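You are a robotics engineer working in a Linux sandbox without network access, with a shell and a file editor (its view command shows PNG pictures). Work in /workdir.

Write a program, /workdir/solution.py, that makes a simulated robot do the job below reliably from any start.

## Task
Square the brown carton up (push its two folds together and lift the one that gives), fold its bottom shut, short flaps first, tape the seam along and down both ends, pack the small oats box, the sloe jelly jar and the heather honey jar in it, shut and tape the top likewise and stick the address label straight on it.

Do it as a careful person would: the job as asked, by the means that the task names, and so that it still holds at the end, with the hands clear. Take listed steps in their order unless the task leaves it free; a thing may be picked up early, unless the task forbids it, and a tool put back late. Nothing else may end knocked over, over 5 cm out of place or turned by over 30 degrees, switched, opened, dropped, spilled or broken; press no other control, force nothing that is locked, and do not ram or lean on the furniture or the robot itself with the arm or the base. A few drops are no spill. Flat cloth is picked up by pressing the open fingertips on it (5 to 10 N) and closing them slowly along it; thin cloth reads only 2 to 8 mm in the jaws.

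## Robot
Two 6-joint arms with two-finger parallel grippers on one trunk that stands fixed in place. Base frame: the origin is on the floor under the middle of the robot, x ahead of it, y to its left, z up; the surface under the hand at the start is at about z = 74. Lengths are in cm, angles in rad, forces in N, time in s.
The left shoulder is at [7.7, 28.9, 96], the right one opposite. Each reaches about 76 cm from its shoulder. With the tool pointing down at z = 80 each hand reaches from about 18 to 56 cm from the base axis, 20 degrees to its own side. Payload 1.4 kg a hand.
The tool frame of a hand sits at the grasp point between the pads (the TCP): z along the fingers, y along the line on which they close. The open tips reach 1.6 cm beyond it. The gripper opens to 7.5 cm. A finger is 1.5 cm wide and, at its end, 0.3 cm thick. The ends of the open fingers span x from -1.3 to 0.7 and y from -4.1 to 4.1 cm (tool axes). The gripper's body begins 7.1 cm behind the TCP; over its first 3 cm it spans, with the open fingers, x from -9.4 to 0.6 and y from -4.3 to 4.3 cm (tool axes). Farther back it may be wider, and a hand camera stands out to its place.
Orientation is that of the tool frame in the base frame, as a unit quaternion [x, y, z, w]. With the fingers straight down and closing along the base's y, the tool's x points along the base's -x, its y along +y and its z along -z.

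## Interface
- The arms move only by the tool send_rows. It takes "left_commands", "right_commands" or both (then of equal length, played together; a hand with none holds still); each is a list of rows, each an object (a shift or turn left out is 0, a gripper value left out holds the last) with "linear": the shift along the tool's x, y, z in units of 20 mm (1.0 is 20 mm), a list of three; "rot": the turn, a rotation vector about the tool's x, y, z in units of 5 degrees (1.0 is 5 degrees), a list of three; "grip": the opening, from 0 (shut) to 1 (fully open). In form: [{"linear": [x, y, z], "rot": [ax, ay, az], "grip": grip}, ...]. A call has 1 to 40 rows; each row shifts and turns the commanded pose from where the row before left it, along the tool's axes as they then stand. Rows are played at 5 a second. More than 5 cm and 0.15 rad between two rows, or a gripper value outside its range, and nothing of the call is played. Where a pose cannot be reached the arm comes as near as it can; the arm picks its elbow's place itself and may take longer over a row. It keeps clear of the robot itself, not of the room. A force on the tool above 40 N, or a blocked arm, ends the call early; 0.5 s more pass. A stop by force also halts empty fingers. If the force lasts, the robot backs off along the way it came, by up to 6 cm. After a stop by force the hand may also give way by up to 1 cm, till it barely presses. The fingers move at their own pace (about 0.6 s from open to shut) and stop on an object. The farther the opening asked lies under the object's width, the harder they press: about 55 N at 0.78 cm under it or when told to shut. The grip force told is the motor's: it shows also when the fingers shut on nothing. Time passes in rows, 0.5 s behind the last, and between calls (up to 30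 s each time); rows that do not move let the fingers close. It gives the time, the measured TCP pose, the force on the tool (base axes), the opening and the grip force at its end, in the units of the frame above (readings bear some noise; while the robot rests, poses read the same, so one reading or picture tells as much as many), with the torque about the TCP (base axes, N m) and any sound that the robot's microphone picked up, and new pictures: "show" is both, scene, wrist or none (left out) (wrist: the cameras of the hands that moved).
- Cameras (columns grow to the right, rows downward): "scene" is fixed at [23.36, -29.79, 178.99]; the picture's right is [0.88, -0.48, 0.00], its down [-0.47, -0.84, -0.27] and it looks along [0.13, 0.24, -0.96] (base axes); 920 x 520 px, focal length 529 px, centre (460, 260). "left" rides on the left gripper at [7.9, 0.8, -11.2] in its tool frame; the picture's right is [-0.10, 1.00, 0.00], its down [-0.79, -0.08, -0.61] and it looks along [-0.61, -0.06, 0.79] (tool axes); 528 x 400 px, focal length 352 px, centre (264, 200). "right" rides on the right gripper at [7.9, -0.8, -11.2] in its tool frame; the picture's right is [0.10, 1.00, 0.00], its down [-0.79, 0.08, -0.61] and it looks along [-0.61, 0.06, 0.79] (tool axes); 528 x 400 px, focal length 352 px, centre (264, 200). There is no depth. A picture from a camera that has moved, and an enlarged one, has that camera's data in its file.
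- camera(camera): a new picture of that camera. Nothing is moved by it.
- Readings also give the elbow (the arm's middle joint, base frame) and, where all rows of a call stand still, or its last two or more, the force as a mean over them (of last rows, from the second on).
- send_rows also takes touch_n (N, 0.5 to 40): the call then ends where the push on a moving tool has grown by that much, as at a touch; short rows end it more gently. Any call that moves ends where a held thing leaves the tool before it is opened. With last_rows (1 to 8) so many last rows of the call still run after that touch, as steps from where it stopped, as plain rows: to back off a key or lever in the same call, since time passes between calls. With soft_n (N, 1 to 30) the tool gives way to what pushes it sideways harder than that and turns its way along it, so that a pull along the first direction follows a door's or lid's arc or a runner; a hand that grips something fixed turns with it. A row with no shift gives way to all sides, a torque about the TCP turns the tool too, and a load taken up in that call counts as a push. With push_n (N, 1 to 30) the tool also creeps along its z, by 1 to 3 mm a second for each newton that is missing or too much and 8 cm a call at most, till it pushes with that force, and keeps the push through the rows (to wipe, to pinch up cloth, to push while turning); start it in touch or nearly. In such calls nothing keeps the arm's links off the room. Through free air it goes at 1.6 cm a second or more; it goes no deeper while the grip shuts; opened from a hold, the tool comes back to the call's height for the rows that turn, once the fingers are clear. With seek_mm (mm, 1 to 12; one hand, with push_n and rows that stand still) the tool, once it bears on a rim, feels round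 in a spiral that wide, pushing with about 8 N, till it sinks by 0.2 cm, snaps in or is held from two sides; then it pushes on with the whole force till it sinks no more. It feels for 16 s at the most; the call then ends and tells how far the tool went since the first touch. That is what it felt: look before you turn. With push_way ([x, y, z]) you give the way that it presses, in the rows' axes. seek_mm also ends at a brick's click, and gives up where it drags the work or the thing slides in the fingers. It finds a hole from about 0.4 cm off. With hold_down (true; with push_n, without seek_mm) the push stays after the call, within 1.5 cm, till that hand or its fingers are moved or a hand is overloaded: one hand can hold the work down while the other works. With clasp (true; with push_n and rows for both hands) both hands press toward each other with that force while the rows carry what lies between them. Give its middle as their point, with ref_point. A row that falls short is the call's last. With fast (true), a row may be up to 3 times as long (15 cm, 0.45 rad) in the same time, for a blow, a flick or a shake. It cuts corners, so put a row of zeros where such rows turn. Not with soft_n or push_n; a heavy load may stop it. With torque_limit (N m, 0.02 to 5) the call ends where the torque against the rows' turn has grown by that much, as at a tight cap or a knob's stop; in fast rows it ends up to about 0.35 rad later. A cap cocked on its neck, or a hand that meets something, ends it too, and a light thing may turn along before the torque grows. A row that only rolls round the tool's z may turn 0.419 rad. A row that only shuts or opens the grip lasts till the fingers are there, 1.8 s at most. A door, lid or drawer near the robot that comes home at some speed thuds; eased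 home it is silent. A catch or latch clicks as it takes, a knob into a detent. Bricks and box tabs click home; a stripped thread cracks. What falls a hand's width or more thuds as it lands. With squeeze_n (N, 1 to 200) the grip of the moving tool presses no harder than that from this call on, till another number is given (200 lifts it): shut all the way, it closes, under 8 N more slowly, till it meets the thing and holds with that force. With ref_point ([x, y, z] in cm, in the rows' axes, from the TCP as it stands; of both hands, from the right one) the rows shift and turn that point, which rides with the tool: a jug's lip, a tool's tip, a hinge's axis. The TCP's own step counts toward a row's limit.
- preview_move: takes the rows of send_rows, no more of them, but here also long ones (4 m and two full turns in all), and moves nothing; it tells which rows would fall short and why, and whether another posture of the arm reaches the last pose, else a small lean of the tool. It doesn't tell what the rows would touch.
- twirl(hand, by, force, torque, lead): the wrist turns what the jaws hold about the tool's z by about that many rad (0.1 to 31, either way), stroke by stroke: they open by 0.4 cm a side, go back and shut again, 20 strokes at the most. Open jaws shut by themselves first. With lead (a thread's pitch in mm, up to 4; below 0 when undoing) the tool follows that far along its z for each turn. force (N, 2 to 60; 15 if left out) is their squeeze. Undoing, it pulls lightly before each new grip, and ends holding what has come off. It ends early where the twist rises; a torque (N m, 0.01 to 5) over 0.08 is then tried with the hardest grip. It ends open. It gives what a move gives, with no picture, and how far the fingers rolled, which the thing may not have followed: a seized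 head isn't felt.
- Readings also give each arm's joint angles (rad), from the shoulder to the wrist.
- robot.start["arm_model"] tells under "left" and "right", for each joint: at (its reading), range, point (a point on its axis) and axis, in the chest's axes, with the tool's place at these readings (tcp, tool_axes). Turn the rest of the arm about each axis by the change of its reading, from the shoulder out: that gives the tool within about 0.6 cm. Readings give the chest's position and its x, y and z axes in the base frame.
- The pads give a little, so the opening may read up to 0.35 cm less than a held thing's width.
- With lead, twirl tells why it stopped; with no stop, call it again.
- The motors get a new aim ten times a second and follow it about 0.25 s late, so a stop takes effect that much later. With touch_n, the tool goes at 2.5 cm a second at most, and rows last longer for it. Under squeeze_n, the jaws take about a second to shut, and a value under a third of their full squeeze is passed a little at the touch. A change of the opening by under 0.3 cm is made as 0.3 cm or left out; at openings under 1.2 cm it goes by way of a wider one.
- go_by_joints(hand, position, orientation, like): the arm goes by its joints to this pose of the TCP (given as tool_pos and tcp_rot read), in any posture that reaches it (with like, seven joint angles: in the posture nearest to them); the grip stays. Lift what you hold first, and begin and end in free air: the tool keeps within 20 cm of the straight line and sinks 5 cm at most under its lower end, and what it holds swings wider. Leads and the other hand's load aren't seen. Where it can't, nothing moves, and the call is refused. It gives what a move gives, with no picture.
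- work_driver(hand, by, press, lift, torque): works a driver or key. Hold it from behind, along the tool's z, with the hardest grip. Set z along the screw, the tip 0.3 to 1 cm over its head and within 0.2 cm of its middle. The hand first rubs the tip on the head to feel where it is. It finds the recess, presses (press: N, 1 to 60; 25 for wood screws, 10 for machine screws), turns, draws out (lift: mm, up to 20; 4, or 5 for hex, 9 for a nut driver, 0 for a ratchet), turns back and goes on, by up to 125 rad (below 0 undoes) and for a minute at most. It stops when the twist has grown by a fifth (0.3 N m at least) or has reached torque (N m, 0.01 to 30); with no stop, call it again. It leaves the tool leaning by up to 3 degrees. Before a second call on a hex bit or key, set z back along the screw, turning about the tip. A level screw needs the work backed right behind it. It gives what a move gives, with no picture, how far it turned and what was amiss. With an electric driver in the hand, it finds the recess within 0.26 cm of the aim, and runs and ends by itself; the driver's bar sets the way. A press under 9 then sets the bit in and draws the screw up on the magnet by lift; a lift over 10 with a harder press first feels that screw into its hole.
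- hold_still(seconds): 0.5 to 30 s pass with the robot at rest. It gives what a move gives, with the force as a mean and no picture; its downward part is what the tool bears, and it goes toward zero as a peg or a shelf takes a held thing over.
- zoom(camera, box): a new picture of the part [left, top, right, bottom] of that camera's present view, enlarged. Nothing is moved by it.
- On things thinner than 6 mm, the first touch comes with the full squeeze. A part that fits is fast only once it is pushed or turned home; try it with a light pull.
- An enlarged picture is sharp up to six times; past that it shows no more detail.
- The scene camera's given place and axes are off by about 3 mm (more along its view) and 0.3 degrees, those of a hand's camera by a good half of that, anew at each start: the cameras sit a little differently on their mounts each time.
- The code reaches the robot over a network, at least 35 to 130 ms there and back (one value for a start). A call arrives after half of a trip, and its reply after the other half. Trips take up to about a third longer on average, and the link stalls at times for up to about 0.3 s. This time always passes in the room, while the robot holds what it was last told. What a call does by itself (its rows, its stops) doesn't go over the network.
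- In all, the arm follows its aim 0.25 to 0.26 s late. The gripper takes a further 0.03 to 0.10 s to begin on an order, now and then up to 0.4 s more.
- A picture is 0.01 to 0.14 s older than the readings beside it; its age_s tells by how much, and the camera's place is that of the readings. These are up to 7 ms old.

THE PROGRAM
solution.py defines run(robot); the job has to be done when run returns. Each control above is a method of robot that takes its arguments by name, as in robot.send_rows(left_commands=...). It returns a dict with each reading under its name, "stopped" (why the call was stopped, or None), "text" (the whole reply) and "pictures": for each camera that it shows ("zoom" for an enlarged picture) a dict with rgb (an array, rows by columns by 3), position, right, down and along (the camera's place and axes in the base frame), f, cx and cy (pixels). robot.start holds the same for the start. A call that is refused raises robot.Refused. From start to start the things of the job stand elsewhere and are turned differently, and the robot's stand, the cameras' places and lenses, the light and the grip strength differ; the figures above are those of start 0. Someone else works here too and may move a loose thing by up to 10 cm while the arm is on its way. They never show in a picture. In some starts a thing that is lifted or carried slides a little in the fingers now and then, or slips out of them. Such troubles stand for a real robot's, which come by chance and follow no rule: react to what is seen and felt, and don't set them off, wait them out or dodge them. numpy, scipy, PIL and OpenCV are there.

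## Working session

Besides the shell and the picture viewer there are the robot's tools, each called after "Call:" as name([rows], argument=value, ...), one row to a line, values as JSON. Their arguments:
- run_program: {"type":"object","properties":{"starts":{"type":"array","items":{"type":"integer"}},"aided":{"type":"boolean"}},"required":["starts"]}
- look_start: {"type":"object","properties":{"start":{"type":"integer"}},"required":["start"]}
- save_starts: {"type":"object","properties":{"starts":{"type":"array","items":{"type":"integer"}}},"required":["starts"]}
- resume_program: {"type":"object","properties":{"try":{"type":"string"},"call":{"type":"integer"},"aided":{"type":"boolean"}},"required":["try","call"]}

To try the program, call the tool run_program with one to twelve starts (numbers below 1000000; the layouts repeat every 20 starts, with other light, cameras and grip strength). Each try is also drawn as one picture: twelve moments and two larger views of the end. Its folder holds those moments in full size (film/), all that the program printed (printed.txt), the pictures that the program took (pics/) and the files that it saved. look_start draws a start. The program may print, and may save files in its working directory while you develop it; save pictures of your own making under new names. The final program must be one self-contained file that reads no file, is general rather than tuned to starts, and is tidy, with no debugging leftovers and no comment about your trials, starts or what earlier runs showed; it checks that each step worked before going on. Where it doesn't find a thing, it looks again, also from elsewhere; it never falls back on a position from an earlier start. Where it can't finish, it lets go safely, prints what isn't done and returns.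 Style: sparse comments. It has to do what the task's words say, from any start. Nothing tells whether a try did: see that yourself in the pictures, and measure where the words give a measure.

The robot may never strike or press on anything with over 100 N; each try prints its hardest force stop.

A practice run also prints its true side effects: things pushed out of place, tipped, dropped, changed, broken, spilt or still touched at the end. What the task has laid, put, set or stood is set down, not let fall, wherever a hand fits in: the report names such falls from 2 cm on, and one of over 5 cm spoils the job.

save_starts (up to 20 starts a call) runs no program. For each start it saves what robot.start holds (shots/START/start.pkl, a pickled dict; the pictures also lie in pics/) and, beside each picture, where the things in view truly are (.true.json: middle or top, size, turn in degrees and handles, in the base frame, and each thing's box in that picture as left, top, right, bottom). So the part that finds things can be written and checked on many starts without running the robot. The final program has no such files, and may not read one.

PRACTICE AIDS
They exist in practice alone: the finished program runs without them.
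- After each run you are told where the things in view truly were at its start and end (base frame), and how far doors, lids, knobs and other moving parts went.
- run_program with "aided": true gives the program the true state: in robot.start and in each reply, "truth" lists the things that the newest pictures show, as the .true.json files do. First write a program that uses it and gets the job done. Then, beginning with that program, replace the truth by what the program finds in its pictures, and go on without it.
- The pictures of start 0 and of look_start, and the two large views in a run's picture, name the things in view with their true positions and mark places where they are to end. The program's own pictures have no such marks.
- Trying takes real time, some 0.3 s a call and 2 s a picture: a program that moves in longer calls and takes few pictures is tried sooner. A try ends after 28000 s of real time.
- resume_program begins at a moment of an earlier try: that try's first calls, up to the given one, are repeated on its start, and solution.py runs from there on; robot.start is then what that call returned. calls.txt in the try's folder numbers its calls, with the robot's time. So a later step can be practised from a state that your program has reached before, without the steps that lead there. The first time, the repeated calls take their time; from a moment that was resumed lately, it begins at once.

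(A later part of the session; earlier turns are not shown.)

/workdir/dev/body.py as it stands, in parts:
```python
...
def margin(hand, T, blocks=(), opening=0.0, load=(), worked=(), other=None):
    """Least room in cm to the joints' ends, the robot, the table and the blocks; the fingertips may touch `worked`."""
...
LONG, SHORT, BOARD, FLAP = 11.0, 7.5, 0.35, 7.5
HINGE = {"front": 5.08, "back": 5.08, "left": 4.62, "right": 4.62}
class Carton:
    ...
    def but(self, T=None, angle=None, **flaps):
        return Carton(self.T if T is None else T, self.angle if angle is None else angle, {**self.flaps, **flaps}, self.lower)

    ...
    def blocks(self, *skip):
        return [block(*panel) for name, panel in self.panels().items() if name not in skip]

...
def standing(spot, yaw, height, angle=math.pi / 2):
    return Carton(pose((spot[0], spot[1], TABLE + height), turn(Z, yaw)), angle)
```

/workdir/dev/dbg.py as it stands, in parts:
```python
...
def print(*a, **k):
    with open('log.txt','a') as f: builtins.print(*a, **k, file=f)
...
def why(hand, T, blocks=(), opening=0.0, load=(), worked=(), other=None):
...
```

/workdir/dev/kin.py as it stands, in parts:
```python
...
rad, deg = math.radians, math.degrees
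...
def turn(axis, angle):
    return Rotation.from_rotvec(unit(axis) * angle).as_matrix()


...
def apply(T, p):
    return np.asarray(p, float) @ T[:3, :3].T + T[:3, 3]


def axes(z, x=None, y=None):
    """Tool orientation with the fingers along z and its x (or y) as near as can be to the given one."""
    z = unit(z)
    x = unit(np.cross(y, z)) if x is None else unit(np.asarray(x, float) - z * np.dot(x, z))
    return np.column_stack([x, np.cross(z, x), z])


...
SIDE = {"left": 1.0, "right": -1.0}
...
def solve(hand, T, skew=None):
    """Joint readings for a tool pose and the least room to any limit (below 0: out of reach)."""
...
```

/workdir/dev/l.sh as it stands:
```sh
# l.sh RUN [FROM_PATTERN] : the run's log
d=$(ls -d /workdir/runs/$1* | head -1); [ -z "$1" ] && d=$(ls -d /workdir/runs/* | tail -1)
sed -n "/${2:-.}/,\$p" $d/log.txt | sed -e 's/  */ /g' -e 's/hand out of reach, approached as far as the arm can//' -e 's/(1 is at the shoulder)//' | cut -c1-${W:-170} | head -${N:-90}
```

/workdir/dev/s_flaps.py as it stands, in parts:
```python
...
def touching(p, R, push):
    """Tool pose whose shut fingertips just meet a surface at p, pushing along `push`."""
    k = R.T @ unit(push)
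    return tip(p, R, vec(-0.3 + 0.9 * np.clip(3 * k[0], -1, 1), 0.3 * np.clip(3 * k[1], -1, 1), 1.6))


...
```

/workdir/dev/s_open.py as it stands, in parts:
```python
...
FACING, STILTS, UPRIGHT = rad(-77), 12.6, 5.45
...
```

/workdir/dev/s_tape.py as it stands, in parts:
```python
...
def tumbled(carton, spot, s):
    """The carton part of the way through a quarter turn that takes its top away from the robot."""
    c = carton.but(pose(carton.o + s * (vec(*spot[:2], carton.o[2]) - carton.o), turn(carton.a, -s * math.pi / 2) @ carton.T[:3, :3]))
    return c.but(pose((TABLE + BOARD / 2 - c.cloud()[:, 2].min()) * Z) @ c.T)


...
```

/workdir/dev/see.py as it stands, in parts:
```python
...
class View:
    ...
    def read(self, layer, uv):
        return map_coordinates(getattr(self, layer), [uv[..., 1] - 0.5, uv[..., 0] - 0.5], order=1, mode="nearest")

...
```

View /workdir/runs/117_start43/film.png

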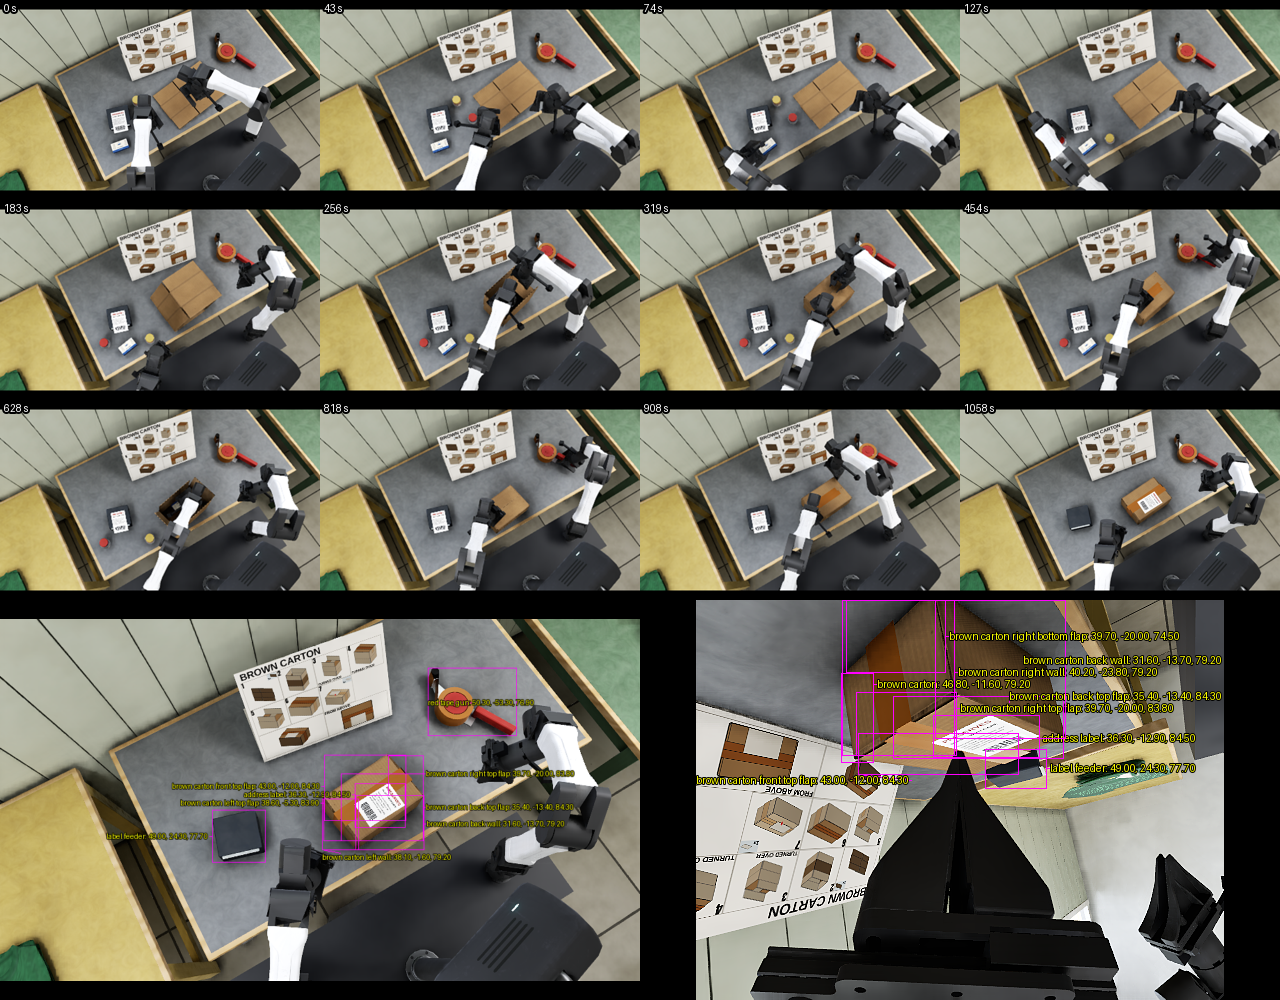

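```bash
cd /workdir/dev; cat s_flaps.py; N=40 W=190 ./l.sh 117_start42 'ck 6'
```

```text
# ---------------------------------------------------------------- folding an end shut

CREASE = {"left": 34, "right": 34, "front": 54, "back": 54}
LONG_FLAPS = "front", "back"
ACROSS = {"left": "right", "right": "left", "front": "back", "back": "front"}


def touching(p, R, push):
    """Tool pose whose shut fingertips just meet a surface at p, pushing along `push`."""
    k = R.T @ unit(push)
    return tip(p, R, vec(-0.3 + 0.9 * np.clip(3 * k[0], -1, 1), 0.3 * np.clip(3 * k[1], -1, 1), 1.6))


def leaning(carton, hand, tilt):
    """Fingers down, camera toward the robot, and the hand leant to its own side."""
    return axes(-Z + math.tan(rad(tilt)) * SIDE[hand] * carton.a, x=-carton.b)


def on_flap(carton, name, along, r, angle, off=0.0):
    """A place on the flap's outer face and the way to push there."""
    middle, way, inward, _ = carton.wall(name)
    f = rad(angle)
    push = inward * math.cos(f) - carton.u * math.sin(f)
    return middle + HINGE[name] * carton.u + along * way + r * (carton.u * math.cos(f) + inward * math.sin(f)) - (BOARD + off) * push, push


def raking(carton, hand, last, blocks, other=None):
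    """The start, and the poses, ways to push and forces, of fingertips that fold a short flap in to this angle."""
    inward, name, variants = carton.wall(hand)[2], hand + " flap", []
    arc = (42, 6.2), (62, 5.9), (80, 5.5), (100, 5.1), (min(last, 128), 4.7), (last, 4.4)
    flaps = [block(*carton.but(**{hand: rad(a)}).panels()[name]) for a, _ in arc]
    for tilt, lean, roll in itertools.product((-2, 6, 14, 22), (-8, 0, 8, 18), (-60, -30, 0, 30, 60)):
        R = turn(carton.a, rad(lean)) @ leaning(carton, hand, tilt) @ turn(Z, rad(roll))
        way = [touching(p, turn(np.cross(Z, inward), rad(max(0, a - 135) / 3)) @ R, push) for a, r in arc for p, push in [on_flap(carton, hand, -4.5, r, a)]]
        cramped = max(0, -min(clearance(balls(hand, way[k])[TIPS:], [flaps[k]]) for k in (0, 2, 5)))
        start = touching(on_flap(carton, hand, -4.5, 4.8, 0, 2.0)[0], R, inward)
        variants.append((cramped + abs(tilt - 6) / 80 + abs(lean) / 80 + abs(roll) / 100, way + [start]))
    room, (cost, (*way, start)) = pick(hand, variants, blocks + carton.blocks(name), other=other)
    print('   rake', hand, round(room, 1), round(cost, 1))  #D
    while clearance(balls(hand, start)[:-LINKS], [block(*carton.panels()[name])]) < 1.5:
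        start = pose(-0.5 * inward) @ start
    return start, [(T, on_flap(carton, hand, 0, r, max(30, a - 12))[1], CREASE[hand] * min(1.25, 0.6 + a / 200) / r) for T, (a, r) in zip(way, arc)]


def pinching(carton, name, along, tilt, roll, deep=3.4):
    middle, way, inward, _ = carton.wall(name)
    p = middle + (HINGE[name] + FLAP - deep) * carton.u + along * way - BOARD / 2 * inward
    return tip(p, axes(-carton.u + math.tan(rad(tilt)) * way, x=roll * way))


def shearing_hands(now, spot, blocks):
    upright = standing(now.o, azimuth(now.a), STILTS, now.angle)
    states = [upright.but(blend(upright.T, spot.T, s), a) for s, a in ((0, now.angle), (0.5, rad(65)), (1, rad(90)), (1, rad(120)), (1, rad(148)))]
    rooms, holds = [], {}
    for h, name, places in (("left", "front", (-8.8, -7.5, -6)), ("right", "right", (0, -2, 2))):
        variants = []
        for tilt, roll, along in itertools.product((12, 24, 36, 44), (1, -1), places):
            way = [pinching(c, name, along, tilt, roll) for c in states]
            cramped = max(0, 1.0 + 0.1 - margin(h, way[0], upright.blocks(name + " flap", name), 4.5))
            if holds:
                cramped += max(0, 1 - between(balls("left", holds["left"][-1]), balls(h, way[-1])))
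            variants.append((abs(tilt - 24) / 60 + abs(along - places[0]) / 10 + cramped, way))
        room, (cost, holds[h]) = pick(h, variants, blocks)
        rooms.append(room - cost)
    return rooms + [min(between(balls("left", A), balls("right", B)) for A, B in zip(*holds.values()))], holds


PLOUGH = (22, 5.6, 0, 5), (42, 5.8, 0, 7.5), (58, 5.7, 0.15, 8.5), (75, 5.0, 0.55, 10.5), (91, 4.3, 1, 15)
HOOK = ((30, 30, BOARD, 4.6, 0), (50, 48, BOARD, 4.6, 2), (47, 28, 1.8, 5.3, 5.5), (61, 20, 2.4, 5.6, 8), (73, 10, 3.0, 5.5, 10), (83, -3, 3.7, 5.3, 12),
        (91, -3, 4.5, 5.2, 19))


def astride(carton, name, along, tilt, roll, angle, lean, opening, r):
    """Tool pose with the outer fingertip on a flap and the inner one beyond its edge."""
    _, way, inward, _ = carton.wall(name)
    up, across = (carton.u * math.cos(rad(a)) + inward * math.sin(rad(a)) for a in (lean, lean + 90))
    return tip(on_flap(carton, name, along, r, angle)[0] + opening / 2 * across, axes(math.tan(rad(tilt)) * way - up, x=roll * way))


def back_hand(carton, blocks, deep):
    variants, flap = [], carton.blocks("back", "right flap")
    for tilt, roll, along, lean in itertools.product((-33, -22, -10, 0, 12), (1, -1), (5.7,) if deep else (3, 5), (0,) if deep else (0, 10, 20)):
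        steps = (deg(carton.flaps['back']), lean, BOARD, 4.6), (0, 0, 4.0, -0.2) if deep else (lean, lean, BOARD, 4.6), *(step[:4] for step in HOOK)
        way = [astride(carton, "back", along + 2 * (roll > 0 and not deep), tilt, roll, *step) for step in steps]
        cramped = deep * max(0, -clearance(balls("right", way[1], 4.0)[2 * len(FINGER):], flap))
        variants.append((abs(tilt + 22) / 60 + lean / 25 + along / 20 + 2 * cramped, way[1:], way))
    return pick("right", variants, blocks, opening=3.0)


def front_hand(carton, blocks, other):
    sweep = [block(*carton.but(back=rad(a)).panels()["back flap"]) for a in (25, 45, 65)]
    variants = []
    for along, tilt, (first, last), roll in itertools.product((-3, -5, -7), (33, 42), ((0, 35), (8, 35), (0, 45), (0, 25)), (0, -20)):
        at = lambda s: turn(carton.a, rad(first + s * (last - first))) @ leaning(carton, "left", tilt) @ turn(Z, -s * rad(roll))
        way = [touching(p, at(s), push) for a, r, s, _ in PLOUGH for p, push in [on_flap(carton, "front", along, r, a)]]
        start = touching(on_flap(carton, "front", along, 5.8, deg(carton.flaps["front"]), 3.2)[0], at(0), carton.b)
        cramped = max(0, 0.8 - clearance(balls("left", way[-1]), sweep))
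        variants.append((cramped + abs(along) / 15 + tilt / 60 + first / 15 + last / 100, [start] + way))
    return pick("left", variants, blocks, other=other)


def flaring_hand(carton, hand, name, along, most, blocks, other):
    """A fingertip bends the flap outward from within."""
    _, way, inward, _ = carton.wall(name)
    variants = []
    for tilt, lean, roll in itertools.product((0, 15, -15, 30, -30, 42, -42), (0, 10, -10, 22), (1, -1)):
        R = axes(math.tan(rad(tilt)) * way - math.tan(rad(lean)) * inward - Z, x=roll * way)
        steps = []
        for angle, r, off in ((0, 5.6, 2.5), (most / 3, 5.6, 0), (2 * most / 3, 5.4, 0), (most, 5.2, 0)):
            p, push = on_flap(carton, name, along, r, angle, -BOARD - off)
            steps.append((touching(p, R, -push), -push * (0 if off else (0.45 - angle / 110) * CREASE[name] / r)))
        variants.append((abs(tilt) / 60 + abs(lean) / 40, [T for T, _ in steps] + [backed(steps[0][0], 0, 3)], steps))
    return pick(hand, variants, blocks + carton.blocks(name + " flap", name), other=other)


class Folder(Opener):
    def flare(self):
        """Bends the short flaps outward, to make room for the hand."""
        ways = {h: flaring_hand(self.carton, h, h, -2.5, -55, self.around(), None)[1][2] for h in SIDE}
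        self.approach(**{h: ease(h, backed(way[0][0], 0, 4)) for h, way in ways.items()}, grips=SHUT)
        self.move(**{h: [pushing(h, T, force) for T, force in way] for h, way in ways.items()}, speed=8)
        self.move(**{h: [way[1][0], ease(h, backed(way[0][0], 0, 4))] for h, way in ways.items()}, speed=10)

    def spread(self):
        """Bends the long flaps outward, or the short ones would catch on them."""
        carton = self.carton
        room, (_, _, way) = flaring_hand(carton, "right", "back", 5, -25, self.around(), None)
        self.pinch("left", "front", np.vstack([balls("right", T) for T, _ in way]))
        held = self.at("left")
        hinge = carton.wall("front")[0] + HINGE["front"] * carton.u
        bent = lambda angle: ease("left", pose(hinge, turn(carton.a, rad(angle))) @ pose(-hinge) @ held)
        self.travel(right=ease("right", backed(way[0][0], 0, 4)), grips={"right": 0})
        self.move(right=[pushing("right", T, force) for T, force in way], speed=8,
                  left=[pushing("left", bent(7 * k), -force * [1, 1, 0] - 2 * Z) for k, (_, force) in enumerate(way)])
        self.move(right=[way[1][0], ease("right", backed(way[0][0], 0, 4))], left=bent(7), speed=10)
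        self.let_go("left")
        self.park()

    def shear(self, spot):
        """Both hands work the creases past square, so that the carton stays square."""
        room, holds = shearing_hands(self.carton, spot, self.around())
        print('   shear', np.round(room, 1))  #D
        self.approach(**{h: ease(h, backed(way[0], 4.5)) for h, way in holds.items()}, grips={"left": 4.5, "right": 4.5})
        self.move(**{h: way[0] for h, way in holds.items()}, speed=8)
        self.move(**{h: way[0] for h, way in holds.items()}, rest=2, grips=SHUT, squeeze_n=25)
        up = lambda T: backed(T, 0, 0.8)
        self.move(**{h: [up(T) for T in way] for h, way in holds.items()}, speed=10)
        self.move(**{h: [up(way[3]), up(way[2]), way[2]] for h, way in holds.items()}, speed=10)
        self.carton = spot
        self.let_go("left", "right")

    def pinch(self, hand, name, other):
        """Takes hold of the front flap or of the hand's short one, clear of the balls that the other hand will sweep."""
        carton = self.carton
        way, places = (SIDE[hand], (-8, -9, -6.5, -5)) if name == "front" else (1, (-4.2,))
        variants = [(abs(tilt - 25) / 60 + abs(along - places[0]) / 8, [pinching(carton, name, way * along, way * tilt, roll)])
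                    for tilt in (0, 10, 20, 32, 44) for roll in ((1, -1) if name == "front" else (-1,)) for along in places]
        room, (_, (T,)) = pick(hand, variants, self.around() + carton.blocks(name, name + " flap"), opening=4.5, other=other)
        print('   pinch', name, round(room,1))  #D
        self.approach(**{hand: ease(hand, backed(T, 4.5))}, grips={hand: 4.5})
        self.go(hand, T, speed=8)
        self.jaws(hand, 0, squeeze_n=25)
        if not 0.12 < self.width(hand) < 0.8: print('   ! pinch width', self.width(hand))  #D

    def rake(self, most, holder=None):
        """Folds short flaps in to these angles, past level so that they stay down. Tells which of them went along.
        The holder takes the first push in line, at the flap across; after that the folded flap keeps the carton square."""
        carton, ways, swept = self.carton, {}, None
        for hand, last in most.items():
            ways[hand] = raking(carton, hand, last, self.around(), swept)
            swept = np.vstack([balls(hand, T) for T, _, _ in ways[hand][1]])
        if holder:
            self.pinch(holder, holder if carton.flaps[holder] < rad(12) else "front", swept)
        held = holder and self.at(holder)
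        self.approach(**{h: ease(h, way[0]) for h, way in ways.items()}, grips=dict.fromkeys(ways, 0))
        moved = self.carton.T @ inv(carton.T)
        aside = {h: self.miss(h, moved @ way[0]) @ carton.b for h, way in ways.items()}
        more, brace, drift = dict.fromkeys(ways, -0.6), np.zeros(3), np.zeros(3)
        goal = lambda h, k: pose(drift + aside[h] * carton.b) @ moved @ ways[h][1][k][0]
        self.move(**{h: ease(h, pose(aside[h] * carton.b) @ moved @ way[0]) for h, way in ways.items()})
        if PEEK: self.peek()  #D
        for k in range(6):
            push = {h: way[1][k][1] for h, way in ways.items()}
            for _ in range(3):
                force = {h: (way[1][k][2] + more[h]) * push[h] for h, way in ways.items()}
                aims = {h: pushing(h, goal(h, k), force[h]) for h in ways}
                if holder:
                    aims[holder] = pushing(holder, held, brace - sum(force.values()) * [1, 1, 0] - 2 * Z)
                self.move(**aims, speed=10)
                if holder:
                    drift = -self.miss(holder, held) * [1, 1, 0]
                lag = {h: self.miss(h, goal(h, k)) @ push[h] for h in ways}
                aside = {h: np.clip(0.5 * (aside[h] + self.miss(h, goal(h, k)) @ carton.b), -1, 1) for h in ways}
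                print('   lag', k, *[round(v, 1) for v in (*lag.values(), *aside.values())], drift[:2].round(1))  #D
                if PEEK and _ == 0: self.peek()  #D
                more, brace = {h: np.clip(more[h] + (1.5 if lag[h] > 0 else 0.5) * lag[h], -2, 4) for h in ways}, 0.6 * brace - drift
                if max(lag.values()) < 0.8:
                    break
            if max(lag.values()) > (1.7 if k < 3 else 2.5):
                break
        back = {h: [goal(h, i) for i in range(min(k, 4), 0, -1)] or [ways[h][0]] for h in ways}
        self.move(**{h: way + [ease(h, backed(way[-1], 0, 4))] for h, way in back.items()}, **{holder: held} if holder else {}, speed=15)
        done = [h for h in most if k == 5 and -2.8 < lag[h] < 1.5]
        self.carton = self.carton.but(**{h: rad(min(88, 0.6 * (most[h] - 11))) for h in done})
        if holder:
            self.let_go(holder)
        return done

    def fold_long(self):
        """The right hand stands astride the back flap and keeps the short flap under it down;
        the left ploughs the front flap down with its sloped side and keeps it there."""
        carton, fixed = self.carton, self.around()
        deep = carton.flaps["right"] < rad(84)
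        room, (_, _, back) = back_hand(carton, fixed, deep)
        print('   back', round(room, 1))  #D
        room, (_, front) = front_hand(carton, fixed, np.vstack([balls("right", T, 4 if deep else 3) for T in back[1:]]))
        print('   front', round(room, 1))  #D
        self.travel(left=ease("left", pose(-3 * carton.a - carton.b) @ front[0]), grips={"left": 0})
        self.travel(right=ease("right", backed(back[0], 4.5)), grips={"right": 4.5})
        self.go("right", back[0], speed=8)
        down = -(9 if deep else 2) * Z
        if deep:
            self.go("right", [blend(back[0], back[1], 0.4), pushing("right", back[1], down)], grip=4.0, speed=6)
        else:
            self.go("right", back[1], grip=0, rest=3, squeeze_n=25)
        self.go("left", ease("left", front[0]), speed=10)
        for T, (a, r, _, force) in zip(front[1:], PLOUGH):
            force = force * on_flap(carton, "front", 0, r, max(45, a - 5))[1]
            self.move(left=pushing("left", T, force), right=pushing("right", back[1], down - force * [1, 1, 0]), speed=8)
            if PEEK and a in (22, 91): self.peek()  #D
        if deep:
            self.go("right", back[0], speed=8)
            self.jaws("right", 0, squeeze_n=25)
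            if PEEK: self.peek(); print('      miss', self.miss('right', back[0]), self.force('right'), self.width('right'))  #D
        for T, (a, lean, opening, r, force) in zip(back[2:], HOOK):
            force = force * on_flap(carton, "back", 0, r, a - 5)[1]
            self.move(left=pushing("left", front[-1], -15 * Z - 0.3 * force * [1, 1, 0]), right=pushing("right", T, force), grips={"right": opening if opening > 1 else 0}, speed=8)
            if PEEK: self.peek(); print('      miss', self.miss('right', T), self.force('right'), self.width('right'))  #D
        self.carton = carton.but(**dict.fromkeys(HINGE, math.pi / 2))

    def hold_shut(self, along, force=19):
        """The left hand's open fingers press both long flaps down."""
        carton = self.carton
        variants = [(abs(tilt - 30) / 40, [astride(carton, "front", along, tilt, -1, 90, 0, 5.0, 5.0)]) for tilt in (20, 30, 40)]
        room, (_, (shut,)) = pick("left", variants, self.around(), opening=5.0, other=self.cloud("right"))
        print('   hold', round(room, 1))  #D
        ridge = FLAP * max(0, *(math.cos(carton.flaps[name]) for name in LONG_FLAPS))
        self.travel(left=ease("left", backed(shut, 0, 3 + ridge)), grips={"left": 5.0 + ridge / 2})
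        self.go("left", backed(shut, 0, 0.5), speed=8)
        self.go("left", pushing("left", shut, -force * Z), grip=5.0, speed=8)
        self.carton = carton.but(**dict.fromkeys(HINGE, math.pi / 2))
        print('   held shut', self.miss('left', shut))  #D

    def lift_off(self, hand):
        self.go(hand, [pushing(hand, self.at(hand), -3 * Z), ease(hand, backed(self.at(hand), 0, 4))], speed=10)
-- ck 6 call 204 real 384
== shut_long () t270
 back 2.0
 front 2.0
 hold 2.0
 held shut [ 0.65 -0.72 0.23]
 look#90 slr [0.56 0.51 0.6 0.6 ] d0.12 o[ 37.9 -13.9 86.6] yaw-82 th88 err[-0.2 0.4] 0 th-0 flaps 90 90 90 90 / 89 15 90 90
 AMISS a long flap is not down
== shut_long () t313
 look#93 slr [0.36 0.51 0.52 0.62] d0.11 o[ 37.8 -14. 86.6] yaw-82 th88 err[-0.2 0.4] 0 th-0 flaps 53 53 90 89 / 62 58 88 90
 hold 2.0
 held shut [ 0.24 -0.18 0.31]
 look#96 slr [0.49 0.42 0.52 0.49] d0.17 o[ 37.7 -14. 86.6] yaw-81 th88 err[-0.1 0.4] 1 th1 flaps 90 89 90 90 / 90 32 90 90
 AMISS a long flap is not down
== shut_long () t326
 look#99 slr [0.45 0.58 0.47 0.58] d0.11 o[ 37.6 -14. 86.6] yaw-82 th88 err[-0.1 0.5] 0 th-1 flaps 53 53 90 89 / 47 58 88 90
 hold 2.0
 held shut [0.24 0.08 0.28]
 look#102 slr [0.48 0.4 0.57 0.52] d0.14 o[ 37.5 -14. 86.6] yaw-82 th87 err[-0.1 0.5] 1 th0 flaps 90 89 90 90 / 90 31 90 90
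 AMISS a long flap is not down
FAILED a long flap is not down
```

```bash
cd /workdir/dev; cat s_tape.py; for s in 46 59; do N=14 W=190 ./l.sh 117_start$s 'ck 9'; done
```

```text
# ---------------------------------------------------------------- taping

def gun_at(p, way, slope):
    """The gun with its roller at p; its handle leans by `slope` the way that it goes."""
    u, v = -Z * math.cos(rad(slope)) - way * math.sin(rad(slope)), Z * math.sin(rad(slope)) - way * math.cos(rad(slope))
    return tip(p, np.column_stack([u, v, np.cross(u, v)]), ROLLER)


class Taper(Carrier):
    cradle = None

    def wielding(self, gun, force=0 * Z):
        hold = self.held["right"][1]
        roller = apply(inv(hold), ROLLER)
        return self.bearing("right", ease("right", gun @ hold, roller), (force, roller))

    def take_gun(self):
        """Where the wrist can't turn as far as the handle lies, the jaws turn the gun the rest of the way."""
        about = lambda k: pose(GRIP[:3, 3], turn(Z, rad(k)) @ GRIP[:3, :3])
        self.take("right", "gun", [(abs(k) / 12, about(k)) for k in range(0, 29, 4)], GRIP)
        found = self.taken @ inv(GRIP)
        if self.cradle is None or gap(found, self.cradle)[0] > 2.5:
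            self.cradle = found

    def put_gun(self):
        self.put("right", (*self.cradle[:2, 3], azimuth(self.cradle[:3, 0])))

    def roll(self, *steps):
        """Takes the roller through (along, up, slope, force along, force up) steps."""
        c = self.carton
        self.go("right", [self.wielding(gun_at(c.o + a * c.a + u * c.u + self.aside * c.b, -c.a, slope), fa * c.a + fu * c.u) for a, u, slope, fa, fu in steps], speed=4)
        roller = apply(inv(c.T) @ self.at("right") @ inv(self.held["right"][1]), ROLLER)
        self.aside = np.clip(self.aside - 0.6 * roller[1], -1.5, 1.5)
        self.report_gun(roller)  #D
        return roller

    def stroke(self):
        """Tapes up the right end and along the seam, while the left hand holds the carton till the tape does.
        Pressed against the end, the roller runs over the corner by itself."""
        c, top, end = self.carton, HINGE["front"] + BOARD + WHEEL, LONG + BOARD + WHEEL
        low, self.aside = top - WHEEL - 5.8, 0.0
        self.travel(right=ease("right", gun_at(c.o + (end + 6) * c.a + low * c.u, -c.a, -8) @ self.held["right"][1]))
        self.check_hold("right")
        self.carton = self.glance(loose=1.0, bend=0.02) or c
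        self.roll((end + 2, low, -8, 0, 0))
        wall = self.roll((end, low, -8, -5, 0), (end, top - 2.4, -8, -5, 0.5))[0]
        for up in np.arange(top - 1.6, top + 3, 0.7):
            along, _, height = self.roll((end, up, -6, -4.2, 0.5))
            if along < wall - 1.0 and height > top - 1.5:
                break
        top = np.clip(height, top - 1.2, top + 0.4)
        self.roll((min(along, 10), top, -3, -1, -5), (4, top, 5, -1, -6))
        self.lift_off("left")
        self.park("left")
        self.roll((-8, top, 5, -0.3, -6))
        self.roll((-8, top + 4, 3, 0, 0), (-8, top + 12, 0, 0, 0))

    def taped(self):
        """Whether tape lies down the right end and along the top."""
        c, top = self.carton, HINGE["front"] + BOARD
        views, found = self.views_of(c.o + 5 * c.a, 36), []
        for normal, places in ((c.a, [(LONG + BOARD, top - d) for d in (1, 2, 3)]), (c.u, [(a, top) for a in range(-5, 10, 2)])):
            for a, u in places:
                points = c.o + a * c.a + u * c.u + np.outer((-1.2, 1.2, -5, 5), c.b)
                steps = []
                for view in views:
                    uv, facing = project(view.pic, points), unit(view.eye - points[0]) @ normal
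                    if facing > 0.25 and view.clear(uv, (points - view.eye) @ view.pic["along"]).all():
                        steps.append(view.read("warm", uv) @ (0.5, 0.5, -0.5, -0.5))
                found.append(max(steps, default=np.nan))
        print('   tape', np.round(found, 1))  #D
        return np.sum(np.less(found[:3], 0.12)) < 2 and np.sum(np.less(found[3:], 0.12)) < 2


# ---------------------------------------------------------------- turning the carton

def spinning_hands(carton, spot, by, blocks):
    """Two fingertips that turn the carton from opposite walls as they take it to the spot."""
    states = [carton.but(pose(carton.o + s * (vec(*spot[:2], carton.o[2]) - carton.o), turn(Z, s * by) @ carton.T[:3, :3])) for s in np.linspace(0, 1, 7)]
    plans = []
    for walls in itertools.permutations(HINGE, 2):
        if ACROSS[walls[0]] != walls[1]:
            continue
        rooms, ways = [], {}
        for hand, name in zip(SIDE, walls):
            variants = []
            for roll, tilt, lean in itertools.product((1, -1), (0.2, 0.45, 0.7), (0, 0.45, -0.45)):
                way = []
                for c in states:
                    middle, _, inward, half = c.wall(name)
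                    along = np.cross(inward, Z)
                    p = middle + math.copysign(half - 2, by) * along + 2.8 * Z - BOARD * inward
                    way.append((touching(p, axes(tilt * inward + lean * along - Z, x=roll * along), inward), inward))
                cramped = max(0, 1.2 - margin(hand, way[0][0], worked=carton.blocks()))
                variants.append((tilt + abs(lean) + cramped, [T for T, _ in way[::2]], way))
            room, (cost, _, ways[hand]) = pick(hand, variants, blocks)
            rooms.append(room - cost)
        rooms += [between(balls("left", A), balls("right", B)) - 1.5 for (A, _), (B, _) in zip(*ways.values())]
        plans.append((min(rooms), ways, states[-1]))
    return max(plans, key=lambda plan: plan[0])


def tumbled(carton, spot, s):
    """The carton part of the way through a quarter turn that takes its top away from the robot."""
    c = carton.but(pose(carton.o + s * (vec(*spot[:2], carton.o[2]) - carton.o), turn(carton.a, -s * math.pi / 2) @ carton.T[:3, :3]))
    return c.but(pose((TABLE + BOARD / 2 - c.cloud()[:, 2].min()) * Z) @ c.T)


def clasping_hands(carton, spot, blocks):
    """Fingertips on the end walls, at places from which the carton hangs a quarter turn on."""
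    parts = np.linspace(0, 1, 7)
    states, rooms, ways = [tumbled(carton, spot, s) for s in parts], [], {}
    pivot = vec(0, -4.4, -1.8)
    for hand in SIDE:
        inward, variants = SIDE[hand] * carton.a, []
        for slope, middle, roll in itertools.product((25, 35, 45), range(-30, 16, 15), (0, 45, 135, 180, -45, -135)):
            way = []
            for c, s in zip(states, parts):
                down = turn(carton.a, rad(middle - 50 * (s - 0.5))) @ -Z
                R = axes(math.cos(rad(slope)) * inward + math.sin(rad(slope)) * down, x=np.cross(inward, down)) @ turn(Z, rad(roll))
                way.append(touching(apply(c.T, pivot) - (LONG + BOARD) * inward, R, inward))
            cramped = max(0, 1.6 - min(margin(hand, way[k], worked=states[k].blocks()) for k in (0, 6)))
            variants.append((slope / 60 + abs(middle) / 100 + abs(math.sin(rad(roll))) + cramped, way[::2], way))
        room, (cost, _, ways[hand]) = pick(hand, variants, blocks)
        rooms.append(room - cost)
    return min(rooms), ways, states[-1]


class Turner(Taper):
    def tumble(self, spot):
        room, ways, after = clasping_hands(self.carton, spot, self.around())
        print('   tumble', round(room, 1))  #D
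        inward = {h: SIDE[h] * self.carton.a for h in SIDE}
        off = lambda h, T, up=0: ease(h, pose(up * Z - 2.5 * inward[h]) @ T)
        hold = lambda h, T, up, lift=0.7: pushing(h, ease(h, backed(T, 0, up)), 11 * inward[h] + lift * Z)
        self.approach(**{h: off(h, way[0], 2) for h, way in ways.items()}, grips=SHUT)
        self.move(**{h: [off(h, way[0]), way[0], hold(h, way[0], 0, 0)] for h, way in ways.items()}, speed=7)
        self.move(**{h: [hold(h, T, 1.0) for T in way] for h, way in ways.items()}, speed=8, spin=0.4)
        self.move(**{h: [hold(h, way[-1], -1.2, 0), backed(way[-1], 0, -0.5), off(h, way[-1]), off(h, way[-1], 3)] for h, way in ways.items()}, speed=7)
        self.carton = after
        self.park()

    def spin(self, spot, by):
        room, ways, after = spinning_hands(self.carton, spot, by, self.around())
        print('   spin', round(deg(by)), round(room, 1))  #D
        self.approach(**{h: ease(h, pose(4 * Z - 2 * way[0][1]) @ way[0][0]) for h, way in ways.items()}, grips=SHUT)
        self.move(**{h: [pose(-2 * way[0][1]) @ way[0][0]] + [pushing(h, T, 0.8 * inward) for T, inward in way] for h, way in ways.items()}, speed=8)
        self.move(**{h: [ease(h, pose(up * Z - 2.5 * way[-1][1]) @ way[-1][0]) for up in (0, 5)] for h, way in ways.items()}, speed=10)
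        self.look(after, loose=3.0, bend=0.02)
-- ck 9 call 303 real 684
== lay_over () t440
 look#134 slr [0.54] d0.11 o[ 38.2 -12.7 86.6] yaw-75 th88 err[ 0.2 -0.6] 0 th0 flaps 90 90 90 90 / 90 90 90 90
 tumble 1.1
 look#137 slr [0.83] d0.09 o[ 38.2 -12.7 86.6] yaw-75 th88 err[ 0.1 -0.5] 0 th-0 flaps 90 90 90 90 / 91 91 90 90
 look#140 slr [0.41 0.74] d0.11 o[ 34.4 -13.4 79.3] yaw-78 th92 err[ 0.1 -0.3] 1 th-2 flaps 1 1 0 0 / 90 90 90 90 lower r90 lnan f90 bnan
== lay_over () t459
 look#143 slr [0.76] d0.09 o[ 34.4 -13.4 79.3] yaw-78 th92 err[ 0.2 -0.5] 1 th-1 flaps 1 1 0 0 / 90 90 90 90 lower r90 lnan f90 bnan
 tumble 1.1
 look#146 slr [0.73] d0.09 o[ 34.4 -13.3 79.3] yaw-78 th92 err[ 0.2 -0.5] 0 th-1 flaps 1 1 0 0 / 91 91 90 90 lower r90 l90 f90 bnan
 look#149 slr [0.53 0.25] d0.11 o[30.7 -9.9 81.8] yaw-71 th92 err[7. 1.7] 0 th-0 flaps -0 nan 1 -1 / 90 90 90 90 lower r90 l90 f90 b90
-- ck 10 call 331 real 737
== set_upright () t477
 look#152 slr [0.56] d0.13 o[30.7 -9.9 81.8] yaw-71 th88 err[7. 1.8] 0 th1 flaps 90 90 90 90 / 5 1 -1 -2 lower r-1 l1 b-0 fnan
-- ck 9 call 357 real 748
== lay_over () t511
 look#150 slr [0.81] d0.09 o[ 38.1 -13.3 86.6] yaw-80 th89 err[-0.3 -0.1] 1 th-1 flaps 90 90 91 91 / 90 90 90 90
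 tumble 1.1
 look#153 slr [0.75] d0.13 o[ 38.1 -13.3 86.6] yaw-80 th89 err[-0.2 -0.1] 0 th-0 flaps 90 90 91 91 / 90 90 90 90
 look#156 slr [0.13 0. ] d0.77 o[ 29.4 -15.9 82. ] yaw-87 th89 err[10.9 1. ] 8 th-1 flaps 90 90 90 90 / 90 90 90 90
 look#159 slr [0.12 0.01] d0.85 o[ 29.4 -15.9 82. ] yaw-87 th89 err[11.3 1.1] 8 th-1 flaps 90 90 90 90 / 90 90 90 90
 wide search 0.4017827 0.16277749680400547
 look#165 slr [0.41] d0.17 o[ 29.4 -15.9 82. ] yaw-87 th89 err[-0.8 -0.1] 8 th-0 flaps 90 90 90 nan / 90 90 90 90
-- ck 10 call 381 real 792
== set_upright () t532
 look#168 slr [0.42] d0.20 o[ 29.4 -15.9 82. ] yaw-87 th91 err[-0.8 -0.1] 8 th-1 flaps 0 1 1 -1 / -1 -1 -0 -0
 stand room -2.1
 ! stop 539.8 out of reach ["right : row 11 (row 11: the arm would meet the robot's body; short by 1.7 cm and 0.035 rad)"]
```

View /workdir/runs/117_start46/film.png

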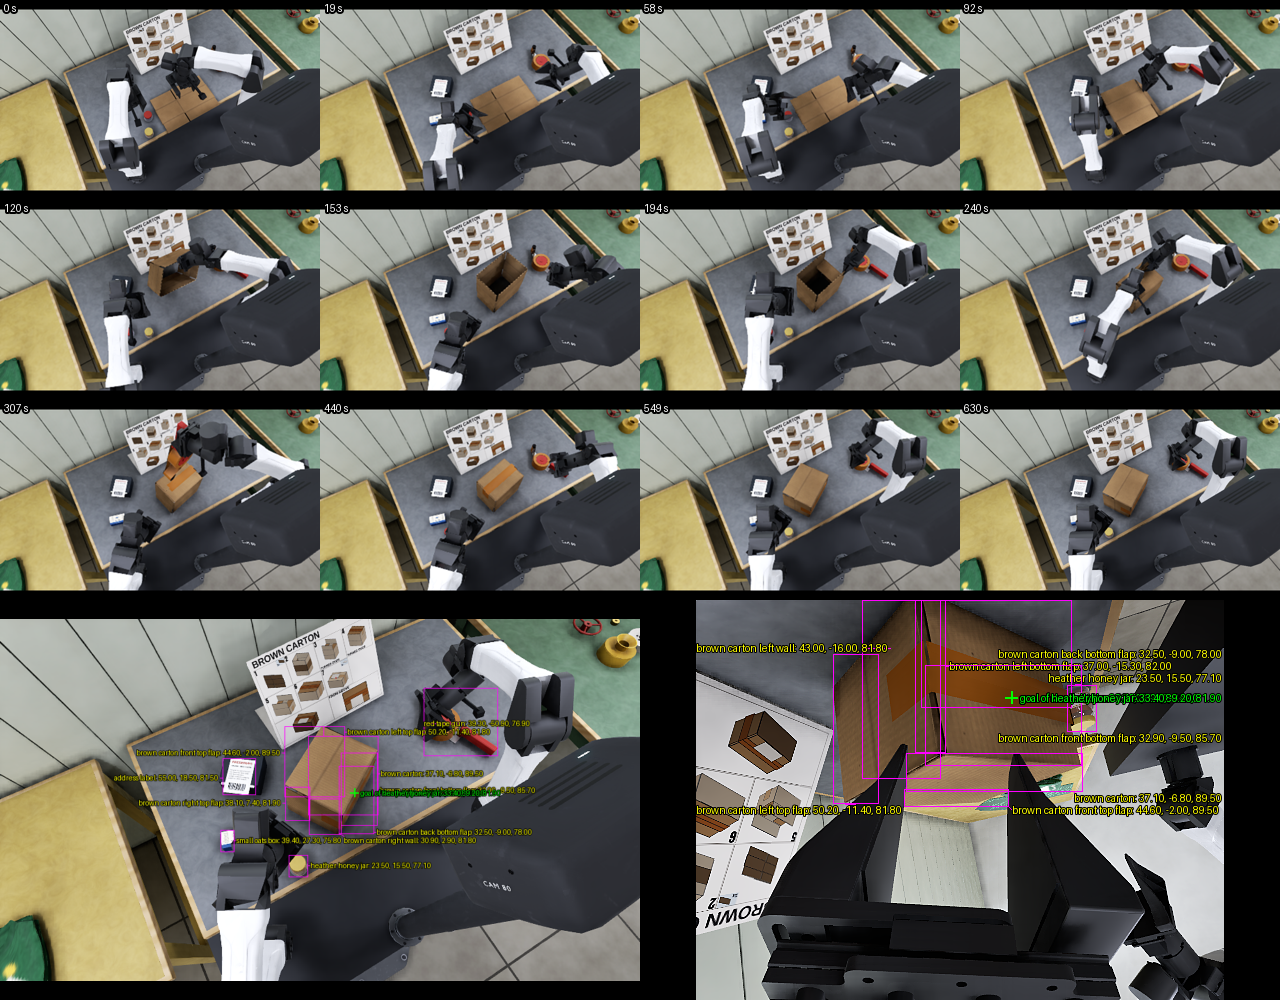

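```bash
cd /workdir/dev; cat > t1.py <<'E'
exec(open('off.py').read())
for spot in ((38,-13),(33,-14.5),(42,-13)):
  carton=standing(spot,FACING,STILTS).but(**dict.fromkeys(HINGE,math.pi/2))
  parts=np.linspace(0,1,7); states=[tumbled(carton,(spot[0]+2,spot[1]),s) for s in parts]
  for hand in SIDE:
    inward=SIDE[hand]*carton.a; out=[]
    for slope,middle,roll in itertools.product((8,15,25,35,45),range(-60,61,15),(1,-1)):
        way=[]
        for c,s in zip(states,parts):
            down=turn(carton.a,rad(middle-90*(s-0.5)))@-Z
            R=axes(math.cos(rad(slope))*inward+math.sin(rad(slope))*down,y=roll*np.cross(inward,down))
            way.append(touching(apply(c.T,(0,0,-1))-(LONG+BOARD)*inward,R,inward))
        m=[margin(hand,T,opening=4.5) for T in way]; w=min(margin(hand,T,opening=4.5,worked=c.blocks()) for T,c in zip(way,states))
        dq=np.abs(np.diff([solve(hand,T)[0] for T in way],axis=0)).max()
        out.append((round(min(m),1),round(w,1),slope,middle,roll,round(dq,2),why(hand,way[int(np.argmin(m))],opening=4.5)))
    print(spot,hand,*sorted(out,reverse=True)[:5],sep='\n    ')
E
python3 t1.py; N=75 W=170 ./l.sh 117_start54 'ck 6' | grep -v roller
```

```text
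(38, -13)
    left
    (6.0, 1.7, 35, -15, 1, 0.31, 'table:6.0')
    (5.8, 0.4, 45, -15, 1, 0.31, 'stand:5.8')
    (5.7, 1.7, 35, 0, 1, 0.37, 'stand:5.7')
    (5.1, 2.6, 25, -15, 1, 0.29, 'table:5.1')
    (4.5, 2.6, 25, 0, 1, 0.34, 'table:4.5')
(38, -13)
    right
    (2.9, 2.9, 45, 30, -1, 0.67, 'j3:2.9')
    (-0.1, -0.1, 35, 30, -1, 0.24, 'j3:-0.1')
    (-4.1, -4.1, 35, 45, -1, 2.18, 'j3:-4.1')
    (-4.1, -4.1, 25, 30, -1, 0.46, 'j3:-4.1')
    (-5.6, -5.6, 45, 15, -1, 0.42, 'j3:-5.6')
(33, -14.5)
    left
    (4.7, 0.7, 45, -30, 1, 0.31, 'j4:4.7')
    (4.5, 1.8, 35, -30, 1, 0.29, 'j4:4.5')
    (4.3, 2.6, 25, -30, 1, 0.42, 'table:4.3')
    (4.0, 1.7, 35, -15, 1, 0.29, 'stand:4.0')
    (3.8, 2.6, 25, -15, 1, 0.28, 'stand:3.8')
(33, -14.5)
    right
    (3.6, 3.6, 35, 30, -1, 0.39, 'j3:3.6')
    (2.8, 2.8, 45, 30, -1, 0.38, 'stand:2.8')
    (-0.4, -0.4, 45, 15, -1, 0.29, 'j3:-0.4')
    (-1.4, -1.4, 25, 30, -1, 0.47, 'j3:-1.4')
    (-1.9, -1.9, 35, 15, -1, 0.23, 'j3:-1.9')
(42, -13)
    left
    (6.5, 1.7, 35, 0, 1, 0.36, 'table:6.5')
    (6.4, 0.4, 45, -15, 1, 0.36, 'table:6.4')
    (6.0, 1.7, 35, -15, 1, 0.31, 'table:6.0')
    (6.0, 0.5, 45, 0, 1, 0.38, 'stand:6.0')
    (5.1, 2.6, 25, -15, 1, 0.28, 'table:5.1')
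(42, -13)
    right
    (-0.1, -0.1, 35, 45, -1, 1.84, 'j3:-0.1')
    (-2.4, -2.4, 45, 30, -1, 0.69, 'j3:-2.4')
    (-3.6, -3.6, 45, 45, -1, 1.13, 'j3:-3.6')
    (-4.4, -4.4, 45, 30, 1, 0.82, 'j5:-4.4')
    (-6.0, -6.0, 35, 30, -1, 0.39, 'j3:-6.0')
-- ck 6 call 184 real 350
== shut_long () t240
 back 2.0
 front 2.0
 hold 1.8
 held shut [ 0.43 -0.64 0.19]
 look#86 slr [0.45 0.48 0.46 0.52] d0.17 o[ 43.3 -13.8 86.6] yaw-78 th88 err[0. 0.5] 1 th1 flaps 90 90 90 91 / 90 96 90 90
 take gun 2.0
 found gun k0 0.48 true[ 45.8 -61.5 76.9] yaw10.0 tilt0 err[ 0.3 -0.2] 0
 [292.1] gripped | r [ 50.7 -61. 75.9] e[ 0.2 -0.6 0.5] r1.3 F[ 0 -1 1] w2.18
 ! stop 296.2 stopped in row 4 (right hand): the held thing left the tool; the commanded pose is now the measured one []
 AMISS stopped in row 4 (right hand): the held thing left the tool; the commanded pose is now the measured 
== shut_long () t307
 look#91 slr [0.42 0.51 0.44 0.51] d0.14 o[ 43. -14. 86.6] yaw-76 th87 err[0.1 0.5] 1 th1 flaps 53 53 89 91 / 54 56 90 92
 hold 2.0
 held shut [-0.05 -0.25 0.19]
 look#94 slr [0.43 0.52 0.39 0.6 ] d0.13 o[ 43.2 -14.2 86.6] yaw-75 th88 err[0.1 0.5] 1 th0 flaps 90 90 90 91 / 92 98 90 90
 take gun 2.0
 found gun k0 0.57 true[ 46.9 -62.8 76.9] yaw32.0 tilt0 err[ 0.3 -0.2] 0
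 take gun 2.0
 found gun k0 0.49 true[ 46.9 -62.8 76.9] yaw32.0 tilt0 err[ 0.4 -0.2] 1
 [330.2] gripped | r [ 51.1 -60.6 75.8] e[ 0. -0.3 0.7] r0.6 F[-2 1 0] w2.18
 in hand gun [ 0.48 -0.01 0.01] [ 0. 1.3 -0.2] 0.69
 look#103 sl [0.72] d0.12 o[ 43.2 -14.2 86.6] yaw-75 th87 err[-0. 0.5] 0 th1 flaps 90 90 90 91 / 90 90 90 90
 ~ ['heard: rip']
 ~ ['heard: snap, rip, rip']
 ~ ['heard: rip, rip, rip']
 ~ ['heard: snap']
 in hand gun [ 0.06 -0.04 -0.03] [ 0. 1.2 -0.2] 0.67
 found gun k0 0.51 true[ 46.3 -63.3 76.9] yaw21.0 tilt0 err[ 0.5 -0.2] 1
 look#110 slr [0.45] d0.16 o[ 43.1 -14.2 86.6] yaw-75 th88 err[0.4 0.6] 1 th-0 flaps 90 90 90 91 / 90 90 90 90
 tape [-0. -0. 0.9 0.9 0.9 0.9 0.9 0.9 0.9 0.9 0.8]
== shut_long () t387
 look#116 slr [0.37 0.46 0.41 0.39] d0.11 o[ 43.1 -14.2 86.6] yaw-75 th88 err[0.6 0.6] 0 th0 flaps 90 90 90 91 / -5 60 90 90
 back 2.0
 front 2.0
 hold 2.0
 held shut [ 0.31 -0.7 0.09]
 look#119 slr [0.4 0.49 0.45 0.62] d0.14 o[ 43.3 -14.2 86.6] yaw-75 th88 err[0. 0.5] 1 th0 flaps 90 90 90 91 / 89 98 90 90
 take gun 2.0
 found gun k0 0.48 true[ 46.3 -63.3 76.9] yaw21.0 tilt0 err[ 0.4 -0.1] 1
 [438.7] gripped | r [ 50.9 -61.8 75.9] e[ 0.3 -0.3 0.9] r0.9 F[-2 1 2] w2.18
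 in hand gun [ 0.39 -0.03 0.03] [ 0. 1.4 -0.2] 0.69
 look#126 sl [0.69] d0.17 o[ 43.3 -14.2 86.6] yaw-75 th88 err[-0. 0.5] 0 th1 flaps 90 90 90 91 / 90 90 90 90
 ~ ['heard: rip, rip']
 ~ ['heard: rip, rip']
 ~ ['heard: rip, rip, rip']
 ~ ['heard: snap']
 in hand gun [ 0.06 -0.01 -0.07] [ 0. 1.2 -0.2] 0.71
 found gun k0 0.49 true[ 46.5 -63.7 76.9] yaw23.0 tilt0 err[ 0.4 -0.2] 0
 look#133 slr [0.43] d0.15 o[ 43.3 -14.2 86.6] yaw-75 th88 err[0.3 0.5] 1 th-0 flaps 90 90 90 91 / 90 90 90 90
 tape [0.7 0.8 0.8 0.9 0.9 0.9 0.9 0.9 0.9 0.9 0.9]
-- ck 7 call 354 real 741
== turn_round () t494
 look#139 slr [0.45] d0.13 o[ 43.3 -14.2 86.6] yaw-75 th88 err[0.3 0.5] 1 th-1 flaps 90 90 90 91 / 90 90 90 90
 spin 59 -9.3
 look#142 slr [0.92] d0.11 o[ 43.3 -14.2 86.6] yaw-75 th88 err[-0.1 0.5] 0 th0 flaps 90 90 90 91 / 90 90 90 90
 ! stop 503.8 stopped in row 15 (left hand): the arm was blocked (hand on something outside); the commanded pose is now the ['left : row 15 (row 15: the arm would meet th
```

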